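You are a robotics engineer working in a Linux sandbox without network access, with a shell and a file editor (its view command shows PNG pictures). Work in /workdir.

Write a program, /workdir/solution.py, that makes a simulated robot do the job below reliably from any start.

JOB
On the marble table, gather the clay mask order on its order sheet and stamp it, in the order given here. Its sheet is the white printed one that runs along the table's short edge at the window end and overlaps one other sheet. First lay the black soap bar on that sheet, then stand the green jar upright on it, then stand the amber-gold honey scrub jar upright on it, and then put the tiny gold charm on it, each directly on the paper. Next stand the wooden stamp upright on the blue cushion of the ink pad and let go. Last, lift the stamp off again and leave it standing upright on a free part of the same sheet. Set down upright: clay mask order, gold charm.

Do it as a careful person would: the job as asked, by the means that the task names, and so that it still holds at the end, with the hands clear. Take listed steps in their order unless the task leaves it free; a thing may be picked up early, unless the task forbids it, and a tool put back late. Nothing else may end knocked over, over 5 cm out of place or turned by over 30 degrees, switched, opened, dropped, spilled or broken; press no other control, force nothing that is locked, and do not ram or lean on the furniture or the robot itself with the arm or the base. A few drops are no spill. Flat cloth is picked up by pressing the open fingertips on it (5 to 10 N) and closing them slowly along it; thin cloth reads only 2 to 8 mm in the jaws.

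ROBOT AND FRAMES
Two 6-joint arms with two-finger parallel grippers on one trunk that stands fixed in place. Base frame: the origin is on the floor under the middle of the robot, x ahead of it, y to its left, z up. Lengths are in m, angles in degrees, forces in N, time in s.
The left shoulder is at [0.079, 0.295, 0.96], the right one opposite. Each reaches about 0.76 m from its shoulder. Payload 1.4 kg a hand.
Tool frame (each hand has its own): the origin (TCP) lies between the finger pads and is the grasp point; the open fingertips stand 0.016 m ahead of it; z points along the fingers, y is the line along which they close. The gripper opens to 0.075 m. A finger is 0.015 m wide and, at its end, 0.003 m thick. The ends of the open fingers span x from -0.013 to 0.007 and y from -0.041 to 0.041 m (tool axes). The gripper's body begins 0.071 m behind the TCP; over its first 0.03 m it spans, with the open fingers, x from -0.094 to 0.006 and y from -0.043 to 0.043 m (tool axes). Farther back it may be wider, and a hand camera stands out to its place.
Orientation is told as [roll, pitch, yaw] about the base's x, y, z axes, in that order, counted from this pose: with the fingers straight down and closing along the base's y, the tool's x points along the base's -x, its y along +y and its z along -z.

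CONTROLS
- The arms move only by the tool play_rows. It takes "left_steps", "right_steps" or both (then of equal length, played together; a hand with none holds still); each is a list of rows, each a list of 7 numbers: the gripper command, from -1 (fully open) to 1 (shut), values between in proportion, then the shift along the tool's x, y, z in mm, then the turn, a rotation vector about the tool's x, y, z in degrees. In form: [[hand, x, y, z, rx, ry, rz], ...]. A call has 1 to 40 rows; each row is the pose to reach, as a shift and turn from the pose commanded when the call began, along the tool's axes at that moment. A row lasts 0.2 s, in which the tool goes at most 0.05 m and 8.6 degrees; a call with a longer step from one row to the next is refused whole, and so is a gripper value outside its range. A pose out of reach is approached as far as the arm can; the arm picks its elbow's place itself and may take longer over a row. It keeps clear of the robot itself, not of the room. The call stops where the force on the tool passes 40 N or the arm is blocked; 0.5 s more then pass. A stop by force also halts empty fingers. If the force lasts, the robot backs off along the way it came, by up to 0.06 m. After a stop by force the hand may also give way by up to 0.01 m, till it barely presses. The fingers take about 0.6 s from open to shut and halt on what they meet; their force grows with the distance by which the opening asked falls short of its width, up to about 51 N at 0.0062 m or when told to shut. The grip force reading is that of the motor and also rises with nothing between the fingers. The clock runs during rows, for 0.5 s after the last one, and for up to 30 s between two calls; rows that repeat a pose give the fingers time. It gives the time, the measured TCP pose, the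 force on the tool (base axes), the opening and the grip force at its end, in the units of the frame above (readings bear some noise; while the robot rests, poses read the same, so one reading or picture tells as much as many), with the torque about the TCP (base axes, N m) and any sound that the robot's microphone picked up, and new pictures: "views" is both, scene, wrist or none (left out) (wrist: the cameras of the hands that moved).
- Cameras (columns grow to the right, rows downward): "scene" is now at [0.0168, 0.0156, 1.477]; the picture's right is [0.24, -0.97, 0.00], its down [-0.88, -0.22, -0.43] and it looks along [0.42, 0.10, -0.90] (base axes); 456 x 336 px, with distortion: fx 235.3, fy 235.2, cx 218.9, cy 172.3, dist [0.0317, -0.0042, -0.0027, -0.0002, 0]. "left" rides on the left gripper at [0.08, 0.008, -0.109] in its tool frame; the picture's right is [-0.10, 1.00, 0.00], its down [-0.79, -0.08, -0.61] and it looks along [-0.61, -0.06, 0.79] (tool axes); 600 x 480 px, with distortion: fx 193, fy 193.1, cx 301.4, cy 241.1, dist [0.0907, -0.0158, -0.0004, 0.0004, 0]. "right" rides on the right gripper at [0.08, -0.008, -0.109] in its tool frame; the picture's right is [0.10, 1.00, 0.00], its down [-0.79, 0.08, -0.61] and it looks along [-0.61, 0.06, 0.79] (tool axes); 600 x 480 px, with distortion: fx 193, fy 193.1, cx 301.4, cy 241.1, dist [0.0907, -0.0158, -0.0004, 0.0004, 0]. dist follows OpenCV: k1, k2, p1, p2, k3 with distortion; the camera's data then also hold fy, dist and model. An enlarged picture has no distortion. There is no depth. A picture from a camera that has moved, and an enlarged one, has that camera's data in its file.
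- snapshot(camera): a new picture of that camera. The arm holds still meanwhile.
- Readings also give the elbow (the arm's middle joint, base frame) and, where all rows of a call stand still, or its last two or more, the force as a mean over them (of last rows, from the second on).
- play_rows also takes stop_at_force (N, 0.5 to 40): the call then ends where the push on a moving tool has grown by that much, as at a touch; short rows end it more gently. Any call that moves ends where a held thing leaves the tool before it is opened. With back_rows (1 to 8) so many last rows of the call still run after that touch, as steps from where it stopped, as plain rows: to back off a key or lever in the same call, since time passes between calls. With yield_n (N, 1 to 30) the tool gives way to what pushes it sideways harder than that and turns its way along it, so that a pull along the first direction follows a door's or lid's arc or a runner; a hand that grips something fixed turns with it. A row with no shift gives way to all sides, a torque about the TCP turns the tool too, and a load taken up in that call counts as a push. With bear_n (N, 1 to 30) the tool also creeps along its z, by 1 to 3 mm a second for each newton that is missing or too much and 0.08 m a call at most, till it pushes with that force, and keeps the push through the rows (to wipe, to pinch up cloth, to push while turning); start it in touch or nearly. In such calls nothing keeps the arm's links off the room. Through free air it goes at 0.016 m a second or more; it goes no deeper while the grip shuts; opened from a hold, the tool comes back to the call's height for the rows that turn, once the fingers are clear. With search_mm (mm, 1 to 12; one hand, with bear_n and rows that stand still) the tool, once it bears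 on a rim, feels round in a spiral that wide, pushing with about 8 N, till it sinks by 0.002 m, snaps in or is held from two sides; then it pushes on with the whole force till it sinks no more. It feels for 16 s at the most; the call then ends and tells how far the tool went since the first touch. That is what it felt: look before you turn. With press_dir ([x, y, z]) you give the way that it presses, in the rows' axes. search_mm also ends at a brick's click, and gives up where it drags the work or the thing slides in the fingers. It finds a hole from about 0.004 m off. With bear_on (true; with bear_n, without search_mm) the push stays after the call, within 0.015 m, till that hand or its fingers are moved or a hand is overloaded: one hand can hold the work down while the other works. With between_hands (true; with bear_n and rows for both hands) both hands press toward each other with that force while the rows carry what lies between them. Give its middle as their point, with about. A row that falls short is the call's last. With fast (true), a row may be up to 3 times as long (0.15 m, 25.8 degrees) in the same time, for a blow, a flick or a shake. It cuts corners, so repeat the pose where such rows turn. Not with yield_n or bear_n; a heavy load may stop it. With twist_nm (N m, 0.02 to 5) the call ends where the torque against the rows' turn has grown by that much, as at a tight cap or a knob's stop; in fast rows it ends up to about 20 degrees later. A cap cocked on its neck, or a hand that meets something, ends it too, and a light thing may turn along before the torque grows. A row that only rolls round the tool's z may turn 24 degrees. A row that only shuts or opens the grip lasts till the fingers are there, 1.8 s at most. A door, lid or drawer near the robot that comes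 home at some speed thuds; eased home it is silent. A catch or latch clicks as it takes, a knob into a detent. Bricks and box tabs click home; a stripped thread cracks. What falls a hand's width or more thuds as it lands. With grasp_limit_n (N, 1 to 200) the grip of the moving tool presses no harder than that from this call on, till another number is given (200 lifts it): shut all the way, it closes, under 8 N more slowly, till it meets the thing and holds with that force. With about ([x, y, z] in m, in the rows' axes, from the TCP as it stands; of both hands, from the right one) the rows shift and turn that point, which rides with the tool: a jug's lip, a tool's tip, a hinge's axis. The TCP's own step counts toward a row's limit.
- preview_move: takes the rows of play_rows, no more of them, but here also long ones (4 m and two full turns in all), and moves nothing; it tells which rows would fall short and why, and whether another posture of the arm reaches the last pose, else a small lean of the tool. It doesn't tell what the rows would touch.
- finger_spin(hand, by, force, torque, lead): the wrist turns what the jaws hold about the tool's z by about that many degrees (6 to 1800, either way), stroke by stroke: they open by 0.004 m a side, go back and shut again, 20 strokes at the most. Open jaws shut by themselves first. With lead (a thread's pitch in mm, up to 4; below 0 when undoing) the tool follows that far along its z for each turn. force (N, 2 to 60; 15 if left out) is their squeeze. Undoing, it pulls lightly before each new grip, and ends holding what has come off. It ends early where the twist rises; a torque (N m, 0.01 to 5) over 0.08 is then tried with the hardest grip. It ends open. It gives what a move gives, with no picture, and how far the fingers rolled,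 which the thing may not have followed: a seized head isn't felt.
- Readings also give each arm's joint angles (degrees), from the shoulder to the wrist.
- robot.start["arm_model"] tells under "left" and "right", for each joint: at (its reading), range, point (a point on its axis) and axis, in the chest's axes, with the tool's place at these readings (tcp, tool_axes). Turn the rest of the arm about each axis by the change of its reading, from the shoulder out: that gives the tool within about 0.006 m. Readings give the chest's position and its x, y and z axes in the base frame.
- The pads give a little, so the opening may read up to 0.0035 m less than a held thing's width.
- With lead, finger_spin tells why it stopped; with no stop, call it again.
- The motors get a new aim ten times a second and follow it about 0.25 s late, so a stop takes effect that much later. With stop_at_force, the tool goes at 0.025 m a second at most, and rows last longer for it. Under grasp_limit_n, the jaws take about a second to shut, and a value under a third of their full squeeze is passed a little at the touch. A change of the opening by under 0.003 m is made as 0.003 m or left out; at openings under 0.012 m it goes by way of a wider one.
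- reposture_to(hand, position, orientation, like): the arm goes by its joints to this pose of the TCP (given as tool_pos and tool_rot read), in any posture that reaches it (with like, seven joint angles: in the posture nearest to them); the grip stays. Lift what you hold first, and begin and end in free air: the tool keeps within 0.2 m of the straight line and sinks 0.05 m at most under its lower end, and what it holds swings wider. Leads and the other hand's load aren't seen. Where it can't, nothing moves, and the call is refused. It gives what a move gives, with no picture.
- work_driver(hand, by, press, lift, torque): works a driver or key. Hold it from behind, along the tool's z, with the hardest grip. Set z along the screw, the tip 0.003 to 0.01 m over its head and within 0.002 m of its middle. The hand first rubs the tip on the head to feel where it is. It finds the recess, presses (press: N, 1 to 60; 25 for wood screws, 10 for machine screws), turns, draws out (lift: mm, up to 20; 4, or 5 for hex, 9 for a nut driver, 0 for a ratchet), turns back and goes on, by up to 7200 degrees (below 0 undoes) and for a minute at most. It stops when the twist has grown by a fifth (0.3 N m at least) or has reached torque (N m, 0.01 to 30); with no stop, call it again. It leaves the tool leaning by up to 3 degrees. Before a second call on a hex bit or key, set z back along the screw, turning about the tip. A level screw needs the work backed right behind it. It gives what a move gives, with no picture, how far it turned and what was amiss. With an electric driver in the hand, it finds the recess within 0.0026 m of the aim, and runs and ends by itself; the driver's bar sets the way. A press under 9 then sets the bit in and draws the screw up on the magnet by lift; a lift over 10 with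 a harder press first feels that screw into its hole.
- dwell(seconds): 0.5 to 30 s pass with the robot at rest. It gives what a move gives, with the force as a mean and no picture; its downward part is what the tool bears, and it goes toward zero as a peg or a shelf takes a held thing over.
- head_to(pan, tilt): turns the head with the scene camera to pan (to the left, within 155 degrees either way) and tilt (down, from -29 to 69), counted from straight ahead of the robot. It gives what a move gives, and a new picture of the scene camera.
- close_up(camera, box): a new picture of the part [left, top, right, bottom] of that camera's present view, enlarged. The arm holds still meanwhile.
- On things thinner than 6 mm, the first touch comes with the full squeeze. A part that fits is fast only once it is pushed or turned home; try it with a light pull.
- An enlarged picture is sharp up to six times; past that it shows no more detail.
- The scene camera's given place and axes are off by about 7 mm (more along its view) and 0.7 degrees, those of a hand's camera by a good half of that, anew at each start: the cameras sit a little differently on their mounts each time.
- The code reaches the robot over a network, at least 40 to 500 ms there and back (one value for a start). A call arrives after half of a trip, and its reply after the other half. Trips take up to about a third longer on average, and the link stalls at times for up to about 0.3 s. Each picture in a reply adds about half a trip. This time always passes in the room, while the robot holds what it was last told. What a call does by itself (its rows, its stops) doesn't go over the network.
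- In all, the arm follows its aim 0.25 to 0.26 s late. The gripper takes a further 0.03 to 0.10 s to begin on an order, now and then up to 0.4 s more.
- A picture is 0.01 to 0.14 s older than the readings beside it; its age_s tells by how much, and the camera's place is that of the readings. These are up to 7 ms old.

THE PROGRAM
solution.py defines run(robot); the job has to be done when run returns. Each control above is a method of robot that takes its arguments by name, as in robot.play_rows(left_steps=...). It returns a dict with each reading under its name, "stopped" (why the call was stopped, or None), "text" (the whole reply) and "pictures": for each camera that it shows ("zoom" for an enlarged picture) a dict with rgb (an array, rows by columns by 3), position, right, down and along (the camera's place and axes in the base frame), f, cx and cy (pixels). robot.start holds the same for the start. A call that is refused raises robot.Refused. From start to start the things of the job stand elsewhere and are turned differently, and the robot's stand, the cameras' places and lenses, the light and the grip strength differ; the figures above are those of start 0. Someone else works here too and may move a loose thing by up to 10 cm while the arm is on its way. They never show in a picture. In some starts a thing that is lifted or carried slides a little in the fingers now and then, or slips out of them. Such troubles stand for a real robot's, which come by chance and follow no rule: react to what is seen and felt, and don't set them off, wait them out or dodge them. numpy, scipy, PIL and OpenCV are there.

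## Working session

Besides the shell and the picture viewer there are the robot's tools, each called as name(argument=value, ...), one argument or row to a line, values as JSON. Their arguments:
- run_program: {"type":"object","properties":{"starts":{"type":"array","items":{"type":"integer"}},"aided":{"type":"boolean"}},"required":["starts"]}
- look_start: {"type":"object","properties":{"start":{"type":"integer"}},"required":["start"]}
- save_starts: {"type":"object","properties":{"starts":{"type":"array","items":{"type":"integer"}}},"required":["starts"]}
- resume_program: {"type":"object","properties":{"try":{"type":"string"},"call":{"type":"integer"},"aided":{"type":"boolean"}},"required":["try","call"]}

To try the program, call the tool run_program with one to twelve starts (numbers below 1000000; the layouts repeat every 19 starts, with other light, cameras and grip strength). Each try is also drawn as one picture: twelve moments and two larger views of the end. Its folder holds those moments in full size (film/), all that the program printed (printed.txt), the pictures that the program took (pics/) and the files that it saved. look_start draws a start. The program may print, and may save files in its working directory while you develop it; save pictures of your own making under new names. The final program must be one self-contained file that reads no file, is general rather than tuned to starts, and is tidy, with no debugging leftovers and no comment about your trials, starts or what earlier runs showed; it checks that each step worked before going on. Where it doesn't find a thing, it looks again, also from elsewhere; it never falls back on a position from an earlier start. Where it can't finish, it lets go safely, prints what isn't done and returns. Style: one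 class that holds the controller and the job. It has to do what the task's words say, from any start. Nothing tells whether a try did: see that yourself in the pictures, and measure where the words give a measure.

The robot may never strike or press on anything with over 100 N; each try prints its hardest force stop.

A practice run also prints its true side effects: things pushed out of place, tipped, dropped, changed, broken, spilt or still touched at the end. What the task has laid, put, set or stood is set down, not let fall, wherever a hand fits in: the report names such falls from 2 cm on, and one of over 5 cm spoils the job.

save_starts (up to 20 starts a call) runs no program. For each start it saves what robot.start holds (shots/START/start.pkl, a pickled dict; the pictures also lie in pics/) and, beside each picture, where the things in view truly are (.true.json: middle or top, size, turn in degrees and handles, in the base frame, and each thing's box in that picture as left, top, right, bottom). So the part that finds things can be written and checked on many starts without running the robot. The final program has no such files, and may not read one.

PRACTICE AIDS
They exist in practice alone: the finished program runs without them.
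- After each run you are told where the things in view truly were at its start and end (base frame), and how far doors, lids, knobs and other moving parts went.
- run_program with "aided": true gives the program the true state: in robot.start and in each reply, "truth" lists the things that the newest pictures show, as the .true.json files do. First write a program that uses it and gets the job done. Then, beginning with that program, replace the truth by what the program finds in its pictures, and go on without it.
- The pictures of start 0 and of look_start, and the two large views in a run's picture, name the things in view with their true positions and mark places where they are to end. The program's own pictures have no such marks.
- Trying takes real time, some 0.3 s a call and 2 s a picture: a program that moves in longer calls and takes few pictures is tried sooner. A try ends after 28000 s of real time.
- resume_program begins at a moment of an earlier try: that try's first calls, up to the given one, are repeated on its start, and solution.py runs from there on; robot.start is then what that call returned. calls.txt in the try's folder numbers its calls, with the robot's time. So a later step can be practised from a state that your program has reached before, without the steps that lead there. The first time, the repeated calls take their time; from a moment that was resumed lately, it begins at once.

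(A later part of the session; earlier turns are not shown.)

run_program(
  starts=[210,211,212,213,214,215,216,217,218,219,220,221],
  aided=true,
)

```text
start 210: the program ran to its end; ended at 374 s after 202 calls; force stops 0; side effects: none; picture: runs/060_start210/film.png
truly, at the start (base frame, m): soap bar middle [0.74, -0.298, 0.772], turned -162.0 degrees; clay mask order sheet middle [0.634, 0.021, 0.76], its own corners [[0.607, 0.201, 0.76], [0.455, 0.055, 0.76], [0.662, -0.159, 0.76], [0.813, -0.013, 0.76]], 100% lying open; clay mask jar middle [0.53, -0.092, 0.784], turned -135.0 degrees; scrub jar middle [0.467, -0.028, 0.786], turned -135.0 degrees; rubber stamp middle [0.494, 0.235, 0.798], turned 134.0 degrees; ink pad top [0.351, 0.147, 0.774], turned -87.0 degrees; ink pad middle [0.387, 0.148, 0.768], turned -87.0 degrees; jar lid middle [0.467, -0.028, 0.809], turned -135.0 degrees; jar lid middle [0.527, 0.336, 0.807], turned -120.0 degrees; cream jar middle [0.527, 0.336, 0.785], turned -120.0 degrees; jar lid middle [0.53, -0.092, 0.805], turned -135.0 degrees
truly, at the end (base frame, m): soap bar middle [0.654, -0.071, 0.772], turned -141.0 degrees; clay mask order sheet middle [0.634, 0.021, 0.76], its own corners [[0.607, 0.201, 0.76], [0.455, 0.055, 0.76], [0.662, -0.159, 0.76], [0.813, -0.013, 0.76]], 100% lying open; clay mask jar middle [0.585, 0.105, 0.785], turned -128.0 degrees; scrub jar middle [0.601, -0.012, 0.787], turned -116.0 degrees; small gold charm middle [0.511, 0.05, 0.77], turned 169.0 degrees; rubber stamp middle [0.55, 0.043, 0.799], turned 68.0 degrees; ink pad top [0.351, 0.147, 0.774], turned -87.0 degrees; jar lid middle [0.527, 0.336, 0.807], turned -120.0 degrees; cream jar middle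 [0.527, 0.336, 0.785], turned -120.0 degrees; ink pad middle [0.387, 0.148, 0.768], turned -87.0 degrees

start 211: the program ran to its end; ended at 358 s after 203 calls; force stops 0; side effects: none; picture: runs/060_start211/film.png
truly, at the start (base frame, m): soap bar middle [0.664, -0.206, 0.772], turned -65.0 degrees; clay mask order sheet middle [0.599, 0.056, 0.76], its own corners [[0.571, 0.236, 0.76], [0.42, 0.09, 0.76], [0.626, -0.123, 0.76], [0.777, 0.022, 0.76]], 100% lying open; clay mask jar middle [0.495, -0.057, 0.784], turned -135.0 degrees; scrub jar middle [0.431, 0.007, 0.786], turned -135.0 degrees; rubber stamp middle [0.467, 0.273, 0.798], turned -117.0 degrees; ink pad top [0.335, 0.133, 0.774], turned -139.0 degrees; ink pad middle [0.359, 0.106, 0.768], turned -139.0 degrees; jar lid middle [0.431, 0.007, 0.809], turned -135.0 degrees; jar lid middle [0.495, -0.057, 0.805], turned -135.0 degrees; jar lid middle [0.491, 0.371, 0.807], turned -120.0 degrees; cream jar middle [0.491, 0.371, 0.785], turned -120.0 degrees
truly, at the end (base frame, m): soap bar middle [0.621, -0.043, 0.772], turned 42.0 degrees; clay mask order sheet middle [0.599, 0.056, 0.76], its own corners [[0.572, 0.236, 0.76], [0.42, 0.091, 0.76], [0.626, -0.124, 0.76], [0.777, 0.022, 0.76]], 100% lying open; clay mask jar middle [0.566, 0.022, 0.785], turned -130.0 degrees; scrub jar middle [0.566, 0.158, 0.787], turned -120.0 degrees; small gold charm middle [0.49, 0.102, 0.77], turned 171.0 degrees; rubber stamp middle [0.518, 0.067, 0.799], turned -130.0 degrees; ink pad top [0.335, 0.134, 0.774], turned -139.0 degrees; jar lid middle [0.491, 0.371, 0.807], turned -120.0 degrees; cream jar middle [0.491, 0.371, 0.785], turned -120.0 degrees

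start 212: the program ran to its end; ended at 347 s after 198 calls; force stops 0; side effects: none; picture: runs/060_start212/film.png
truly, at the start (base frame, m): soap bar middle [0.72, -0.178, 0.772], turned 8.0 degrees; clay mask order sheet middle [0.634, 0.092, 0.76], its own corners [[0.607, 0.271, 0.76], [0.455, 0.126, 0.76], [0.662, -0.088, 0.76], [0.813, 0.058, 0.76]], 100% lying open; clay mask jar middle [0.53, -0.021, 0.784], turned -135.0 degrees; scrub jar middle [0.467, 0.042, 0.786], turned -135.0 degrees; rubber stamp middle [0.449, 0.303, 0.798], turned 62.0 degrees; ink pad top [0.371, 0.23, 0.774], turned -145.0 degrees; ink pad middle [0.392, 0.201, 0.768], turned -145.0 degrees; jar lid middle [0.467, 0.042, 0.809], turned -135.0 degrees; jar lid middle [0.527, 0.407, 0.807], turned -120.0 degrees; jar lid middle [0.53, -0.021, 0.805], turned -135.0 degrees; cream jar middle [0.527, 0.407, 0.785], turned -120.0 degrees
truly, at the end (base frame, m): soap bar middle [0.663, -0.012, 0.772], turned 41.0 degrees; clay mask order sheet middle [0.63, 0.089, 0.76], its own corners [[0.59, 0.267, 0.76], [0.449, 0.111, 0.76], [0.669, -0.088, 0.76], [0.81, 0.067, 0.76]], 100% lying open; clay mask jar middle [0.601, 0.051, 0.785], turned -138.0 degrees; scrub jar middle [0.582, 0.18, 0.787], turned -118.0 degrees; small gold charm middle [0.529, 0.083, 0.77], turned -87.0 degrees; rubber stamp middle [0.525, 0.136, 0.799], turned 35.0 degrees; ink pad top [0.371, 0.23, 0.774], turned -145.0 degrees; jar lid middle [0.527, 0.407, 0.807], turned -120.0 degrees; cream jar middle [0.527, 0.407, 0.785], turned -120.0 degrees; ink pad middle [0.392, 0.201, 0.768], turned -145.0 degrees

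start 213: the program ran to its end; ended at 305 s after 183 calls; force stops 1, the hardest at 40 N; side effects: gold charm tipped; gold charm on the floor; picture: runs/060_start213/film.png
truly, at the start (base frame, m): soap bar middle [0.656, -0.261, 0.772], turned 16.0 degrees; clay mask order sheet middle [0.599, -0.014, 0.76], its own corners [[0.571, 0.165, 0.76], [0.42, 0.02, 0.76], [0.626, -0.194, 0.76], [0.777, -0.048, 0.76]], 100% lying open; clay mask jar middle [0.495, -0.127, 0.784], turned -135.0 degrees; scrub jar middle [0.431, -0.064, 0.786], turned -135.0 degrees; small gold charm middle [0.591, -0.211, 0.769], turned 27.0 degrees; rubber stamp middle [0.44, 0.136, 0.798], turned 131.0 degrees; ink pad top [0.286, 0.147, 0.774], turned -149.0 degrees; ink pad middle [0.304, 0.116, 0.768], turned -149.0 degrees; jar lid middle [0.431, -0.064, 0.809], turned -135.0 degrees; jar lid middle [0.491, 0.301, 0.807], turned -120.0 degrees; cream jar middle [0.491, 0.301, 0.785], turned -120.0 degrees; jar lid middle [0.495, -0.127, 0.805], turned -135.0 degrees
truly, at the end (base frame, m): soap bar middle [0.623, -0.103, 0.772], turned 44.0 degrees; clay mask order sheet middle [0.6, -0.014, 0.76], its own corners [[0.57, 0.165, 0.76], [0.421, 0.018, 0.76], [0.629, -0.194, 0.76], [0.779, -0.046, 0.76]], 100% lying open; clay mask jar middle [0.565, -0.049, 0.785], turned -122.0 degrees; scrub jar middle [0.569, 0.087, 0.787], turned -121.0 degrees; small gold charm middle [0.057, -0.266, 0.003], turned -179.0 degrees; rubber stamp middle [0.44, 0.136, 0.798], turned 131.0 degrees; ink pad top [0.286, 0.147, 0.774], turned -149.0 degrees; jar lid middle [0.491, 0.301, 0.807], turned -120.0 degrees; cream jar middle [0.491, 0.301, 0.785], turned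 -120.0 degrees; ink pad middle [0.304, 0.116, 0.768], turned -149.0 degrees
Setback: the right arm didn't get there: stopped in row 1 (right hand): the force on the tool passed its limit at 40 N (the readings are from after the stop); the commanded pose is now the measured one.
Setback: the right arm didn't get there: stopped in row 3 (right hand): the held thing left the tool; the commanded pose is now the measured one.
Setback: there is no way to bring the charm to the order sheet.
Setback: there is no way to bring the charm to the order sheet.
Setback: there is no way to bring the charm to the order sheet.
Setback: there is no way to bring the charm to the order sheet.
Not done: the charm onto the order sheet.
Not done: the stamp onto the ink pad.
Not done: the stamp onto the order sheet.

start 214: the program ran to its end; ended at 379 s after 201 calls; force stops 0; side effects: none; picture: runs/060_start214/film.png
truly, at the start (base frame, m): soap bar middle [0.66, -0.247, 0.772], turned -30.0 degrees; clay mask order sheet middle [0.563, 0.021, 0.76], its own corners [[0.536, 0.201, 0.76], [0.385, 0.055, 0.76], [0.591, -0.159, 0.76], [0.742, -0.013, 0.76]], 100% lying open; clay mask jar middle [0.46, -0.092, 0.784], turned -135.0 degrees; scrub jar middle [0.396, -0.028, 0.786], turned -135.0 degrees; small gold charm middle [0.539, -0.172, 0.769], turned 177.0 degrees; rubber stamp middle [0.469, 0.21, 0.798], turned -58.0 degrees; ink pad top [0.286, 0.047, 0.774], turned -45.0 degrees; ink pad middle [0.312, 0.073, 0.768], turned -45.0 degrees; jar lid middle [0.396, -0.028, 0.809], turned -135.0 degrees; jar lid middle [0.456, 0.336, 0.807], turned -120.0 degrees; cream jar middle [0.456, 0.336, 0.785], turned -120.0 degrees; jar lid middle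 [0.46, -0.092, 0.805], turned -135.0 degrees
truly, at the end (base frame, m): soap bar middle [0.593, -0.075, 0.772], turned -36.0 degrees; clay mask order sheet middle [0.563, 0.02, 0.76], its own corners [[0.536, 0.2, 0.76], [0.385, 0.055, 0.76], [0.59, -0.16, 0.76], [0.742, -0.015, 0.76]], 100% lying open; clay mask jar middle [0.522, -0.004, 0.785], turned -123.0 degrees; scrub jar middle [0.53, 0.125, 0.787], turned -118.0 degrees; small gold charm middle [0.47, 0.097, 0.77], turned 177.0 degrees; rubber stamp middle [0.462, 0.042, 0.799], turned -37.0 degrees; ink pad top [0.286, 0.047, 0.774], turned -45.0 degrees; jar lid middle [0.456, 0.336, 0.807], turned -120.0 degrees; cream jar middle [0.456, 0.336, 0.785], turned -120.0 degrees

start 215: the program ran to its end; ended at 396 s after 199 calls; force stops 0; side effects: none; picture: runs/060_start215/film.png
truly, at the start (base frame, m): soap bar middle [0.651, -0.211, 0.772], turned 15.0 degrees; clay mask order sheet middle [0.599, 0.056, 0.76], its own corners [[0.571, 0.236, 0.76], [0.42, 0.09, 0.76], [0.626, -0.123, 0.76], [0.777, 0.022, 0.76]], 100% lying open; clay mask jar middle [0.495, -0.057, 0.784], turned -135.0 degrees; scrub jar middle [0.431, 0.007, 0.786], turned -135.0 degrees; rubber stamp middle [0.455, 0.203, 0.798], turned -85.0 degrees; ink pad top [0.331, 0.151, 0.774], turned -146.0 degrees; ink pad middle [0.351, 0.121, 0.768], turned -146.0 degrees; jar lid middle [0.431, 0.007, 0.809], turned -135.0 degrees; jar lid middle [0.495, -0.057, 0.805], turned -135.0 degrees; jar lid middle [0.491, 0.371, 0.807], turned -120.0 degrees; cream jar middle [0.491, 0.371, 0.785], turned -120.0 degrees
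truly, at the end (base frame, m): soap bar middle [0.628, -0.046, 0.772], turned 41.0 degrees; clay mask order sheet middle [0.599, 0.056, 0.76], its own corners [[0.571, 0.236, 0.76], [0.42, 0.09, 0.76], [0.626, -0.124, 0.76], [0.777, 0.022, 0.76]], 100% lying open; clay mask jar middle [0.575, 0.012, 0.785], turned -145.0 degrees; scrub jar middle [0.566, 0.159, 0.787], turned -118.0 degrees; small gold charm middle [0.499, 0.061, 0.77], turned 110.0 degrees; rubber stamp middle [0.498, 0.11, 0.799], turned -143.0 degrees; ink pad top [0.331, 0.151, 0.774], turned -146.0 degrees; jar lid middle [0.491, 0.371, 0.807], turned -120.0 degrees; cream jar middle [0.491, 0.371, 0.785], turned -120.0 degrees

start 216: the program ran to its end; ended at 346 s after 201 calls; force stops 0; side effects: none; picture: runs/060_start216/film.png
truly, at the start (base frame, m): soap bar middle [0.506, -0.24, 0.772], turned -39.0 degrees; clay mask order sheet middle [0.663, 0.016, 0.76], its own corners [[0.771, 0.163, 0.76], [0.561, 0.167, 0.76], [0.555, -0.13, 0.76], [0.765, -0.134, 0.76]], 100% lying open; clay mask jar middle [0.51, 0.01, 0.784], turned 180.0 degrees; scrub jar middle [0.51, 0.1, 0.786], turned 180.0 degrees; small gold charm middle [0.514, -0.124, 0.769], turned 69.0 degrees; rubber stamp middle [0.663, 0.288, 0.798], turned -142.0 degrees; ink pad top [0.519, 0.244, 0.774], turned -10.0 degrees; jar lid middle [0.51, 0.1, 0.809], turned 180.0 degrees; jar lid middle [0.51, 0.01, 0.805], turned 180.0 degrees; ink pad middle [0.525, 0.28, 0.768], turned -10.0 degrees
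truly, at the end (base frame, m): soap bar middle [0.612, -0.07, 0.772], turned 1.0 degrees; clay mask order sheet middle [0.664, 0.017, 0.76], its own corners [[0.771, 0.164, 0.76], [0.561, 0.167, 0.76], [0.557, -0.13, 0.76], [0.767, -0.133, 0.76]], 100% lying open; clay mask jar middle [0.618, 0.018, 0.785], turned -178.0 degrees; scrub jar middle [0.694, 0.11, 0.787], turned -176.0 degrees; small gold charm middle [0.595, 0.09, 0.77], turned 81.0 degrees; rubber stamp middle [0.618, 0.124, 0.799], turned 172.0 degrees; ink pad top [0.519, 0.244, 0.774], turned -10.0 degrees

start 217: the program ran to its end; ended at 343 s after 202 calls; force stops 0; side effects: none; picture: runs/060_start217/film.png
truly, at the start (base frame, m): soap bar middle [0.711, -0.234, 0.772], turned -50.0 degrees; clay mask order sheet middle [0.599, 0.056, 0.76], its own corners [[0.571, 0.236, 0.76], [0.42, 0.09, 0.76], [0.626, -0.123, 0.76], [0.777, 0.022, 0.76]], 100% lying open; clay mask jar middle [0.495, -0.056, 0.784], turned -135.0 degrees; scrub jar middle [0.431, 0.007, 0.786], turned -135.0 degrees; small gold charm middle [0.557, -0.152, 0.769], turned -59.0 degrees; rubber stamp middle [0.4, 0.296, 0.798], turned 81.0 degrees; ink pad top [0.388, 0.104, 0.774], turned 36.0 degrees; ink pad middle [0.366, 0.133, 0.768], turned 36.0 degrees; jar lid middle [0.431, 0.007, 0.809], turned -135.0 degrees; jar lid middle [0.495, -0.056, 0.805], turned -135.0 degrees; jar lid middle [0.491, 0.371, 0.807], turned -120.0 degrees; cream jar middle [0.491, 0.371, 0.785], turned -120.0 degrees
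truly, at the end (base frame, m): soap bar middle [0.615, -0.025, 0.772], turned 32.0 degrees; clay mask order sheet middle [0.599, 0.056, 0.76], its own corners [[0.571, 0.236, 0.76], [0.42, 0.09, 0.76], [0.626, -0.124, 0.76], [0.777, 0.022, 0.76]], 100% lying open; clay mask jar middle [0.56, 0.032, 0.785], turned -137.0 degrees; scrub jar middle [0.562, 0.15, 0.787], turned -113.0 degrees; small gold charm middle [0.5, 0.13, 0.77], turned -66.0 degrees; rubber stamp middle [0.515, 0.075, 0.799], turned 46.0 degrees; ink pad top [0.388, 0.104, 0.774], turned 36.0 degrees; jar lid middle [0.491, 0.371, 0.807], turned -120.0 degrees; cream jar middle [0.491, 0.371, 0.785], turned -120.0 degrees

start 218: the program ran to its end; ended at 529 s after 235 calls; force stops 0; side effects: gold charm tipped; picture: runs/060_start218/film.png
truly, at the start (base frame, m): soap bar middle [0.656, -0.205, 0.772], turned 170.0 degrees; clay mask order sheet middle [0.563, 0.092, 0.76], its own corners [[0.536, 0.271, 0.76], [0.385, 0.126, 0.76], [0.591, -0.088, 0.76], [0.742, 0.058, 0.76]], 100% lying open; clay mask jar middle [0.46, -0.021, 0.784], turned -135.0 degrees; scrub jar middle [0.396, 0.042, 0.786], turned -135.0 degrees; small gold charm middle [0.555, -0.09, 0.769], turned 61.0 degrees; rubber stamp middle [0.367, 0.306, 0.798], turned 80.0 degrees; ink pad top [0.319, 0.156, 0.774], turned 57.0 degrees; ink pad middle [0.289, 0.176, 0.768], turned 57.0 degrees; jar lid middle [0.396, 0.042, 0.809], turned -135.0 degrees; jar lid middle [0.456, 0.407, 0.807], turned -120.0 degrees; cream jar middle [0.456, 0.407, 0.785], turned -120.0 degrees; jar lid middle [0.46, -0.021, 0.805], turned -135.0 degrees; placemat middle [0.692, 0.399, 0.762], its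 own corners [[0.608, 0.622, 0.762], [0.544, 0.395, 0.762], [0.62, 0.173, 0.763], [0.817, 0.394, 0.762]], 100% lying open; bath salts order sheet middle [0.715, 0.16, 0.76], its own corners [[0.68, -0.018, 0.76], [0.894, 0.188, 0.76], [0.749, 0.339, 0.76], [0.535, 0.133, 0.76]], 100% lying open
truly, at the end (base frame, m): soap bar middle [0.474, 0.131, 0.772], turned -172.0 degrees; clay mask order sheet middle [0.564, 0.093, 0.76], its own corners [[0.538, 0.272, 0.76], [0.386, 0.127, 0.76], [0.591, -0.087, 0.76], [0.743, 0.058, 0.76]], 100% lying open; clay mask jar middle [0.531, 0.057, 0.785], turned -132.0 degrees; scrub jar middle [0.545, 0.204, 0.787], turned -116.0 degrees; small gold charm middle [0.587, -0.035, 0.763], turned -62.0 degrees; rubber stamp middle [0.583, 0.007, 0.799], turned 39.0 degrees; ink pad top [0.319, 0.155, 0.774], turned 56.0 degrees; jar lid middle [0.456, 0.407, 0.807], turned -120.0 degrees; cream jar middle [0.456, 0.407, 0.785], turned -120.0 degrees; ink pad middle [0.289, 0.175, 0.768], turned 56.0 degrees
Setback: the right arm didn't get there: stopped in row 1 (right hand): the held thing left the tool; the commanded pose is now the measured one.
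Setback: the charm is not where it was.

start 219: the program ran to its end; ended at 363 s after 203 calls; force stops 0; side effects: none; picture: runs/060_start219/film.png
truly, at the start (base frame, m): soap bar middle [0.676, -0.276, 0.772], turned -176.0 degrees; clay mask order sheet middle [0.563, 0.021, 0.76], its own corners [[0.536, 0.201, 0.76], [0.385, 0.055, 0.76], [0.591, -0.159, 0.76], [0.742, -0.013, 0.76]], 100% lying open; clay mask jar middle [0.46, -0.092, 0.784], turned -135.0 degrees; scrub jar middle [0.396, -0.028, 0.786], turned -135.0 degrees; small gold charm middle [0.571, -0.224, 0.769], turned -38.0 degrees; rubber stamp middle [0.46, 0.199, 0.798], turned -129.0 degrees; ink pad top [0.268, 0.114, 0.774], turned -98.0 degrees; ink pad middle [0.304, 0.109, 0.768], turned -98.0 degrees; jar lid middle [0.396, -0.028, 0.809], turned -135.0 degrees; jar lid middle [0.46, -0.092, 0.805], turned -135.0 degrees; jar lid middle [0.456, 0.336, 0.807], turned -120.0 degrees; cream jar middle [0.456, 0.336, 0.785], turned -120.0 degrees; bath salts order sheet middle [0.715, 0.09, 0.76], its own corners [[0.681, -0.089, 0.76], [0.894, 0.117, 0.76], [0.749, 0.268, 0.76], [0.535, 0.062, 0.76]], 100% lying open
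truly, at the end (base frame, m): soap bar middle [0.532, -0.008, 0.772], turned 147.0 degrees; clay mask order sheet middle [0.564, 0.024, 0.76], its own corners [[0.539, 0.204, 0.76], [0.386, 0.061, 0.76], [0.588, -0.157, 0.76], [0.742, -0.014, 0.76]], 100% lying open; clay mask jar middle [0.462, 0.063, 0.785], turned -139.0 degrees; scrub jar middle [0.537, 0.125, 0.787], turned -121.0 degrees; small gold charm middle [0.593, -0.113, 0.77], turned -32.0 degrees; rubber stamp middle [0.587, -0.073, 0.799], turned -141.0 degrees; ink pad top [0.268, 0.114, 0.774], turned -98.0 degrees; jar lid middle [0.456, 0.336, 0.807], turned -120.0 degrees; cream jar middle [0.456, 0.336, 0.785], turned -120.0 degrees

start 220: the program ran to its end; ended at 455 s after 212 calls; force stops 0; side effects: none; picture: runs/060_start220/film.png
truly, at the start (base frame, m): soap bar middle [0.536, -0.241, 0.772], turned 91.0 degrees; clay mask order sheet middle [0.663, 0.016, 0.76], its own corners [[0.771, 0.163, 0.76], [0.561, 0.167, 0.76], [0.555, -0.13, 0.76], [0.765, -0.134, 0.76]], 100% lying open; clay mask jar middle [0.51, 0.01, 0.784], turned 180.0 degrees; scrub jar middle [0.51, 0.1, 0.786], turned 180.0 degrees; small gold charm middle [0.538, -0.113, 0.769], turned 99.0 degrees; rubber stamp middle [0.661, 0.266, 0.798], turned -63.0 degrees; ink pad top [0.502, 0.305, 0.774], turned -76.0 degrees; jar lid middle [0.51, 0.1, 0.809], turned -180.0 degrees; jar lid middle [0.51, 0.01, 0.805], turned 180.0 degrees; ink pad middle [0.537, 0.314, 0.768], turned -76.0 degrees
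truly, at the end (base frame, m): soap bar middle [0.612, -0.075, 0.772], turned -179.0 degrees; clay mask order sheet middle [0.663, 0.017, 0.76], its own corners [[0.769, 0.164, 0.76], [0.559, 0.167, 0.76], [0.556, -0.13, 0.76], [0.766, -0.133, 0.76]], 100% lying open; clay mask jar middle [0.606, 0.115, 0.785], turned -152.0 degrees; scrub jar middle [0.69, 0.114, 0.787], turned -175.0 degrees; small gold charm middle [0.638, 0.029, 0.77], turned 95.0 degrees; rubber stamp middle [0.604, 0.005, 0.799], turned -80.0 degrees; ink pad top [0.502, 0.305, 0.774], turned -76.0 degrees; ink pad middle [0.537, 0.314, 0.768], turned -76.0 degrees
Setback: the soap is not where it was.

start 221: the program ran to its end; ended at 387 s after 204 calls; force stops 0; side effects: none; picture: runs/060_start221/film.png
truly, at the start (base frame, m): soap bar middle [0.712, -0.252, 0.772], turned 60.0 degrees; clay mask order sheet middle [0.599, 0.056, 0.76], its own corners [[0.571, 0.236, 0.76], [0.42, 0.09, 0.76], [0.626, -0.123, 0.76], [0.777, 0.022, 0.76]], 100% lying open; clay mask jar middle [0.495, -0.057, 0.784], turned -135.0 degrees; scrub jar middle [0.431, 0.007, 0.786], turned -135.0 degrees; rubber stamp middle [0.448, 0.255, 0.798], turned -92.0 degrees; ink pad top [0.349, 0.146, 0.774], turned -135.0 degrees; ink pad middle [0.374, 0.12, 0.768], turned -135.0 degrees; jar lid middle [0.431, 0.007, 0.809], turned -135.0 degrees; jar lid middle [0.495, -0.057, 0.805], turned -135.0 degrees; jar lid middle [0.491, 0.371, 0.807], turned -120.0 degrees; cream jar middle [0.491, 0.371, 0.785], turned -120.0 degrees
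truly, at the end (base frame, m): soap bar middle [0.632, -0.044, 0.772], turned 45.0 degrees; clay mask order sheet middle [0.598, 0.056, 0.76], its own corners [[0.574, 0.236, 0.76], [0.42, 0.094, 0.76], [0.622, -0.124, 0.76], [0.776, 0.019, 0.76]], 100% lying open; clay mask jar middle [0.573, 0.014, 0.785], turned -135.0 degrees; scrub jar middle [0.567, 0.161, 0.787], turned -119.0 degrees; small gold charm middle [0.511, 0.046, 0.77], turned 84.0 degrees; rubber stamp middle [0.505, 0.094, 0.799], turned -130.0 degrees; ink pad top [0.349, 0.146, 0.774], turned -135.0 degrees; jar lid middle [0.491, 0.371, 0.807], turned -120.0 degrees; cream jar middle [0.491, 0.371, 0.785], turned -120.0 degrees
```

```bash
cd /workdir; python3 dev/judge.py $(cd runs; ls -d 060_*); for r in 060_start213 060_start218; do echo == $r; grep -n "" runs/$r/notes.txt | awk '/PLAN charm/{p=1} p' | head -40 | cut -c1-220; done; cat dev/track.py
```

```text
start210 so.gr.am.ch.st.st | in 13 28 32 31 26 oth 15 | tilt [0, 0, 0, 0, 0] max 2 | gap 15 | pad 15t0 | sheet 0 | high [17, 25, 24, 39, 39] | {}
start211 so.gr.am.ch.st.st | in 12 31 26 35 22 oth 20 | tilt [0, 0, 0, 0, 0] max 7 | gap 24 | pad 13t0 | sheet 1 | high [44, 27, 22, 73, 40] | {}
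start212 so.gr.am.ch.st.st | in 10 31 26 27 19 oth 18 | tilt [0, 0, 0, 0, 0] max 5 | gap 17 | pad 15t0 | sheet 17 | high [20, 24, 21, 77, 40] | {'amber': ['4@186', '7@187'], 'charm': ['4@186', '6@187']}
start213 so.gr.am.ch.ch | in 19 29 28 -464 -102 oth 12 | tilt [0, 0, 0, 104, 0] max 156 | gap 27 | pad  | sheet 3 | high [17, 27, 24, 1, 0] | {}
start214 so.gr.am.ch.st.st | in 16 32 24 23 28 oth 20 | tilt [0, 0, 0, 0, 0] max 3 | gap 20 | pad 16t0 | sheet 2 | high [19, 24, 21, 73, 40] | {}
start215 so.gr.am.ch.st.st | in 14 31 25 31 22 oth 16 | tilt [0, 0, 0, 0, 0] max 2 | gap 20 | pad 14t0 | sheet 1 | high [16, 28, 23, 64, 40] | {}
start216 so.gr.am.ch.st.st | in 13 33 29 30 24 oth 16 | tilt [0, 0, 0, 0, 0] max 3 | gap 17 | pad 15t0 | sheet 2 | high [18, 22, 22, 82, 42] | {}
start217 so.gr.am.ch.st.st | in 16 34 29 21 27 oth 8 | tilt [0, 0, 0, 0, 0] max 3 | gap 22 | pad 14t0 | sheet 1 | high [27, 22, 29, 73, 41] | {}
start218 so.gr.am.ch.ch.st.st | in 13 30 16 28 27 oth 15 | tilt [0, 0, 0, 103, 0] max 104 | gap 15 | pad 15t0 | sheet 2 | high [32, 24, 50, 24, 56] | {}
start219 so.gr.am.ch.st.st | in 24 24 29 23 25 oth 15 | tilt [0, 0, 0, 0, 0] max 5 | gap 15 | pad 15t0 | sheet 6 | high [33, 44, 75, 26, 76] | {}
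start220 so.gr.am.ch.st.st | in 15 21 25 75 27 oth 16 | tilt [0, 0, 0, 0, 0] max 4 | gap 18 | pad 13t0 | sheet 2 | high [45, 26, 73, 50, 71] | {}
start221 so.gr.am.ch.st.st | in 21 31 24 29 30 oth 13 | tilt [0, 0, 0, 0, 0] max 5 | gap 16 | pad 13t0 | sheet 4 | high [24, 20, 27, 77, 40] | {}
== 060_start213
37:[115] PLAN charm right cost 1.0 tilt 26 to [492.61  48.59]
38:[117]  look 0.86 [ 0.4 -0.1 -0.1] [-0.4  1.2  0.6] table 0.9/210 order 1.0/120 other 0.5/45 place 1.0/97 green 0.7/121 amber 0.9/107 soap 0.9/77 charm 1.0/11 [-0.1  0.1]
39:[119]  look 0.86 [-0.1 -0.1  0.2] [-0.2  0.5  0.5] table 0.9/195 order 1.0/82 other 0.7/14 place 1.0/67 green 0.8/131 amber 0.7/71 soap 0.9/63 charm 1.0/11 [0.3 0. ]
40:[123]   touch 0.007 [ 0.  -0.8 -0.6] F [4.3, 1.3, 4.4] w 0.032 0.1
41:[124]  look 0.88 [-0.   0.   0.1] [-0.3  0.9  0.2] table 0.9/193 order 1.0/66 other 0.8/12 place 0.8/42 green 0.8/147 amber 0.8/42 soap 0.9/46 charm 1.0/11 [-0.   0.2]
42:[124]   at charm [-0.2 -0.1 -0.4] F [4.3, 1.3, 4.4] w 0.032 0.1
43:[125]   the right arm didn't get there: stopped in row 1 (right hand): the force on the tool passed its limit at 40 N (the readings are from after the stop); the commanded pose is now the measured one
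44:[130]   open  [0. 0. 0.] F [3.0, 1.0, -1.3] w 0.0321 0.0
45:[138] MAP ink p(282,143 1.19 0.9) green(559,-55 1.21 0.8) amber(563,81 1.13 0.8) cream(487,295 1.21 0.9) soap(617,-109 1.13 1.0) stamp(435,131 1.23 0.9) charm(590,-214 1.22 1.0) sheet 1.0
46:[138] PLAN charm right cost 0.9 tilt 25 to [466.69   6.48]
47:[140]  look 0.86 [ 0.   0.  -0.3] [ 0.4 -1.3 -0.9] table 0.9/217 order 1.0/122 other 0.4/31 place 1.0/101 green 0.7/115 amber 0.8/100 soap 0.9/72 charm 1.0/13 [0.  0.2]
48:[142]  look 0.89 [-0. -0.  0.] [ 0.  -0.3  0.5] table 0.9/186 order 1.0/89 other 0.9/11 place 0.9/70 green 0.8/133 amber 0.8/88 soap 0.9/63 charm 1.0/14 [0.1 0.2]
49:[146]   touch 0.007 [ 0.7  0.2 -0.5] F [2.8, 0.8, 4.9] w 0.0321 0.0
50:[147]  look 0.86 [ 0.  -0.   0.2] [-0.   1.5  0.1] table 0.9/179 order 0.9/73 other 0.8/8 place 0.8/51 green 0.8/142 amber 0.8/63 soap 0.9/42 charm 1.0/14 [ 0.2 -0.2]
51:[147]   at charm [ 0.5  1.9 -0.4] F [2.8, 0.8, 4.9] w 0.0321 0.0
52:[148]   grip charm [ 1.5  3.7 -0.3] F [3.4, 1.0, 3.4] w 0.0092 13.5
53:[149]   the right arm didn't get there: stopped in row 3 (right hand): the held thing left the tool; the commanded pose is now the measured one
54:[155]   open  [0. 0. 0.] F [-1.3, 0.0, -1.3] w 0.032 0.0
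55:[163] MAP ink p(282,143 1.19 0.9) green(559,-55 1.21 0.8) amber(563,81 1.12 0.8) cream(487,295 1.22 0.9) soap(617,-109 1.13 1.0) stamp(435,130 1.23 0.9) charm(948,289 0.66 0.5) sheet 1.0
56:[163]   there is no way to bring the charm to the order sheet
57:[168] MAP ink p(282,143 1.19 0.9) green(559,-55 1.21 0.8) amber(563,81 1.12 0.8) cream(487,295 1.21 0.9) soap(617,-109 1.13 1.0) stamp(435,130 1.23 0.9) charm(948,289 0.88 0.6) sheet 1.0
58:[168]   there is no way to bring the charm to the order sheet
59:[173] MAP ink p(282,143 1.19 0.9) green(559,-55 1.21 0.8) amber(563,81 1.12 0.8) cream(487,295 1.21 0.9) soap(617,-109 1.13 1.0) stamp(435,130 1.23 0.9) charm(948,289 0.88 0.6) sheet 1.0
60:[173]   there is no way to bring the charm to the order sheet
61:[178] MAP ink p(282,143 1.19 0.9) green(559,-55 1.21 0.8) amber(563,81 1.12 0.8) cream(487,295 1.21 0.9) soap(617,-109 1.13 1.0) stamp(435,130 1.23 0.9) charm(948,289 0.87 0.5) sheet 1.0
62:[178]   there is no way to bring the charm to the order sheet
63:[183] MAP ink p(282,143 1.19 0.9) green(559,-55 1.21 0.8) amber(563,81 1.12 0.8) cream(487,295 1.21 0.9) soap(617,-109 1.13 1.0) stamp(435,130 1.23 0.9) charm(948,289 0.88 0.5) sheet 1.0
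== 060_start218
37:[119] PLAN charm right cost 0.3 tilt 34 to [593.87 -39.26]
38:[121]  look 0.87 [ 0.4 -0.3 -0.2] [-0.   1.1  2.5] table 0.9/192 order 1.0/134 other 0.4/55 place 1.0/94 green 0.8/112 amber 0.8/83 soap 0.9/91 charm 1.0/13 [0.  0.4]
39:[123]  look 0.87 [-0.1 -0.   0.1] [0.2 0.3 0.3] table 0.9/200 order 1.0/97 other 0.4/22 place 0.9/61 green 0.8/105 amber 0.9/68 soap 0.8/93 charm 1.0/12 [-0.1  0.3]
40:[127]   touch 0.007 [-0.5 -0.9 -1.1] F [1.4, 0.7, 6.2] w 0.0328 0.1
41:[128]  look 0.87 [-0.  -0.1  0.1] [0.3 0.6 0.6] table 0.9/174 order 1.0/81 other 0.6/18 place 0.8/39 green 0.8/111 amber 0.8/51 soap 0.9/87 charm 0.8/16 [0.1 0.2]
42:[128]   at charm [-0.3 -0.4 -0.5] F [1.4, 0.7, 6.2] w 0.0328 0.1
43:[129]   grip charm [-0.7  2.9 -0.2] F [-2.6, -1.5, 7.2] w 0.0094 6.0
44:[130]   the right arm didn't get there: stopped in row 1 (right hand): the held thing left the tool; the commanded pose is now the measured one
45:[136]   open  [0. 0. 0.] F [1.0, 0.5, -1.8] w 0.032 0.0
46:[144] MAP ink p(320,162 1.11 0.9) green(530,62 1.22 0.8) amber(545,209 1.06 0.7) cream(456,411 1.15 1.0) soap(473,135 1.07 1.0) stamp(366,311 1.19 0.9) charm(566,-64 0.89 0.8) sheet 1.0
47:[144] PLAN charm right cost 0.3 tilt 31 to [593.88 -39.26]
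48:[146]  look 0.87 [-0.   0.  -0.1] [ 0.3 -1.  -0.8] table 1.0/120 order 1.0/140 other 0.5/52 place 0.9/68 green 0.7/101 amber 0.8/71 cream 0.9/80 soap 1.0/96 charm 0.3/7 [0.2 0.2]
49:[146]   the charm is not where it was
50:[152] MAP ink p(320,162 1.11 0.9) green(530,62 1.23 0.8) amber(545,209 1.06 0.7) cream(456,411 1.14 0.9) soap(473,135 1.07 1.0) stamp(366,311 1.19 0.9) charm(566,-64 1.16 0.8) sheet 1.0
51:[152] PLAN charm right cost 0.3 tilt 34 to [585.6  -30.56]
52:[154]  look 0.85 [-0.   0.1 -0. ] [-0.6 -0.2 -0.1] table 0.8/156 order 1.0/128 other 0.4/52 place 0.9/88 green 0.7/108 amber 0.9/83 cream 0.8/37 soap 0.9/99 charm 0.7/11 [-0.3  1. ]
53:[156]  look 0.82 [ 0.1  0.1 -0. ] [-0.1 -0.   0.1] table 0.9/159 order 0.9/100 other 0.5/36 place 0.8/52 green 0.8/108 amber 0.8/64 cream 0.5/12 soap 0.9/94 charm 0.8/12 [0.  0.7]
54:[160]  look 0.82 [-0. -0.  0.] [ 0.5  0.1 -0.2] table 0.8/141 order 0.9/82 other 0.6/31 place 0.8/31 green 0.8/113 amber 0.7/51 soap 0.9/91 charm 0.9/14 [-0.3  1. ]
55:[160]   at charm [ 2.2 -0.5  2.6] F [-1.7, -0.4, 2.0] w 0.032 0.0
56:[161]   grip charm [1.8 2.6 1.2] F [-3.9, -1.8, 0.9] w 0.0059 14.8
57:[167]   down charm [-2.  -0.4 -0.6] F [0.8, 0.5, 2.6] w 0.0059 14.4
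58:[172]   open  [0. 0. 0.] F [3.4, 1.9, -1.9] w 0.032 0.1
59:[179] MAP ink p(320,162 1.11 0.9) green(530,62 1.23 0.9) amber(545,209 1.06 0.7) cream(456,411 1.15 0.9) soap(473,135 1.07 1.0) stamp(366,311 1.19 0.9) charm(583,-34 1.00 0.8) sheet 1.0
60:[179] PLAN stamp left cost 1.5 tilt 5 to [319.66 161.86]
61:[181]  look 0.82 [ 0.3 -0.4  0.3] [1.8 2.5 1.9] table 0.8/97 order 1.0/124 other 0.5/58 place 0.8/18 ink p 0.8/250 green 0.8/95 amber 0.7/40 cream 0.3/19 soap 1.0/75 stamp 1.0/70 charm 0.5/8 [0.6 0.6]
62:[183]  look 0.78 [-0.  0. -0.] [-0.4 -0.1  0.1] table 0.7/82 order 1.0/121 other 0.5/56 place 0.8/18 ink p 0.7/260 green 0.8/107 amber 0.0/11 soap 1.0/73 stamp 1.0/72 charm 0.4/7 [0.1 0.2]
63:[187]  look 0.81 [ 0.1  0.1 -0.1] [-0.5  0.4  0.2] table 0.7/65 order 1.0/81 other 0.6/54 ink p 0.9/241 green 0.7/114 amber 0.0/5 soap 0.9/105 stamp 0.9/95 charm 0.7/6 [0.3 0.3]
64:[187]   at stamp [-0.4 -0.2  1.3] F [2.8, 1.2, 0.9] w 0.055 0.1
65:[188]   grip stamp [0.4 1.2 1.1] F [0.3, 1.0, 1.7] w 0.0277 20.8
66:[191]  look 0.85 [-0.1  0.   0.1] [ 0.7 -0.  -0.9] table 0.8/105 other 0.0/2 place 0.8/76 ink p 0.9/273 cream 0.9/116 soap 0.0/19 [ 1.  -1.5]
67:[195]   down stamp [-0.3 -0.1  0.9] F [0.0, 0.6, 0.5] w 0.0277 23.9
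68:[200]   open  [0. 0. 0.] F [-1.8, -0.5, -0.6] w 0.0554 0.1
69:[207] MAP ink p(319,161 0.90 0.9) green(530,62 1.23 0.9) amber(545,209 1.06 0.7) cream(456,411 1.15 0.9) soap(473,135 1.07 1.0) stamp(320,161 0.99 0.9) charm(583,-34 1.01 0.9) sheet 1.0
70:[207] PLAN stamp left cost 1.5 tilt 42 to [578.19  12.07]
71:[209]  look 0.88 [0.1 0.2 0.1] [0.3 1.2 1.9] table 0.8/120 order 1.0/69 other 0.7/40 place 1.0/86 ink p 0.9/254 green 0.8/47 amber 0.8/69 soap 1.0/59 stamp 1.0/116 charm 1.0/3 [0.4 0.4]
72:[211]  look 0.88 [-0.1  0.1 -0.1] [-0.3 -0.3  0.1] table 0.8/122 order 1.0/69 other 0.7/38 place 1.0/92 ink p 0.9/240 green 0.8/47 amber 0.8/69 soap 1.0/53 stamp 1.0/114 charm 1.0/3 [-0.1  0. ]
73:[215]  look 0.79 [ 0. -0.  0.] [-0.2  0.4 -0.1] table 0.7/98 order 0.9/46 other 0.5/18 place 1.0/91 ink p 0.7/252 green 0.4/12 amber 0.8/65 soap 0.9/47 stamp 0.9/115 [-0.3  0.3]
74:[215]   at stamp [-0.6  0.2  1.3] F [3.1, -0.4, 1.4] w 0.0554 0.1
75:[216]   grip stamp [-0.8  1.2  0.5] F [0.8, -0.1, 1.8] w 0.0281 20.5
76:[219]  look 0.84 [ 0.2  0.3 -0.3] [-2.7 -1.4 -2.6] table 0.9/128 order 0.9/42 other 0.6/108 green 1.0/104 charm 0.6/9 
exec(open('/workdir/dev/lib.py').read())
log=load_log(sys.argv[1]);last={}
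for i,(n,kw,r) in enumerate(log):
    for t in r.get('truth',[]):
        k=t['name']+('_top' if 'top' in t else '')
        if k not in TRUE and k!='ink pad_top': continue
        if len(sys.argv)>2 and not any(a in k for a in sys.argv[2:]): continue
        v=np.r_[np.array(t.get('centre',t.get('top')))*1000,t.get('yaw',0),t.get('tilt',0)]
        if k not in last or np.abs(v-last[k]).max()>1.5: print(i,r.get('clock'),n,k,v.round().tolist());last[k]=v
```

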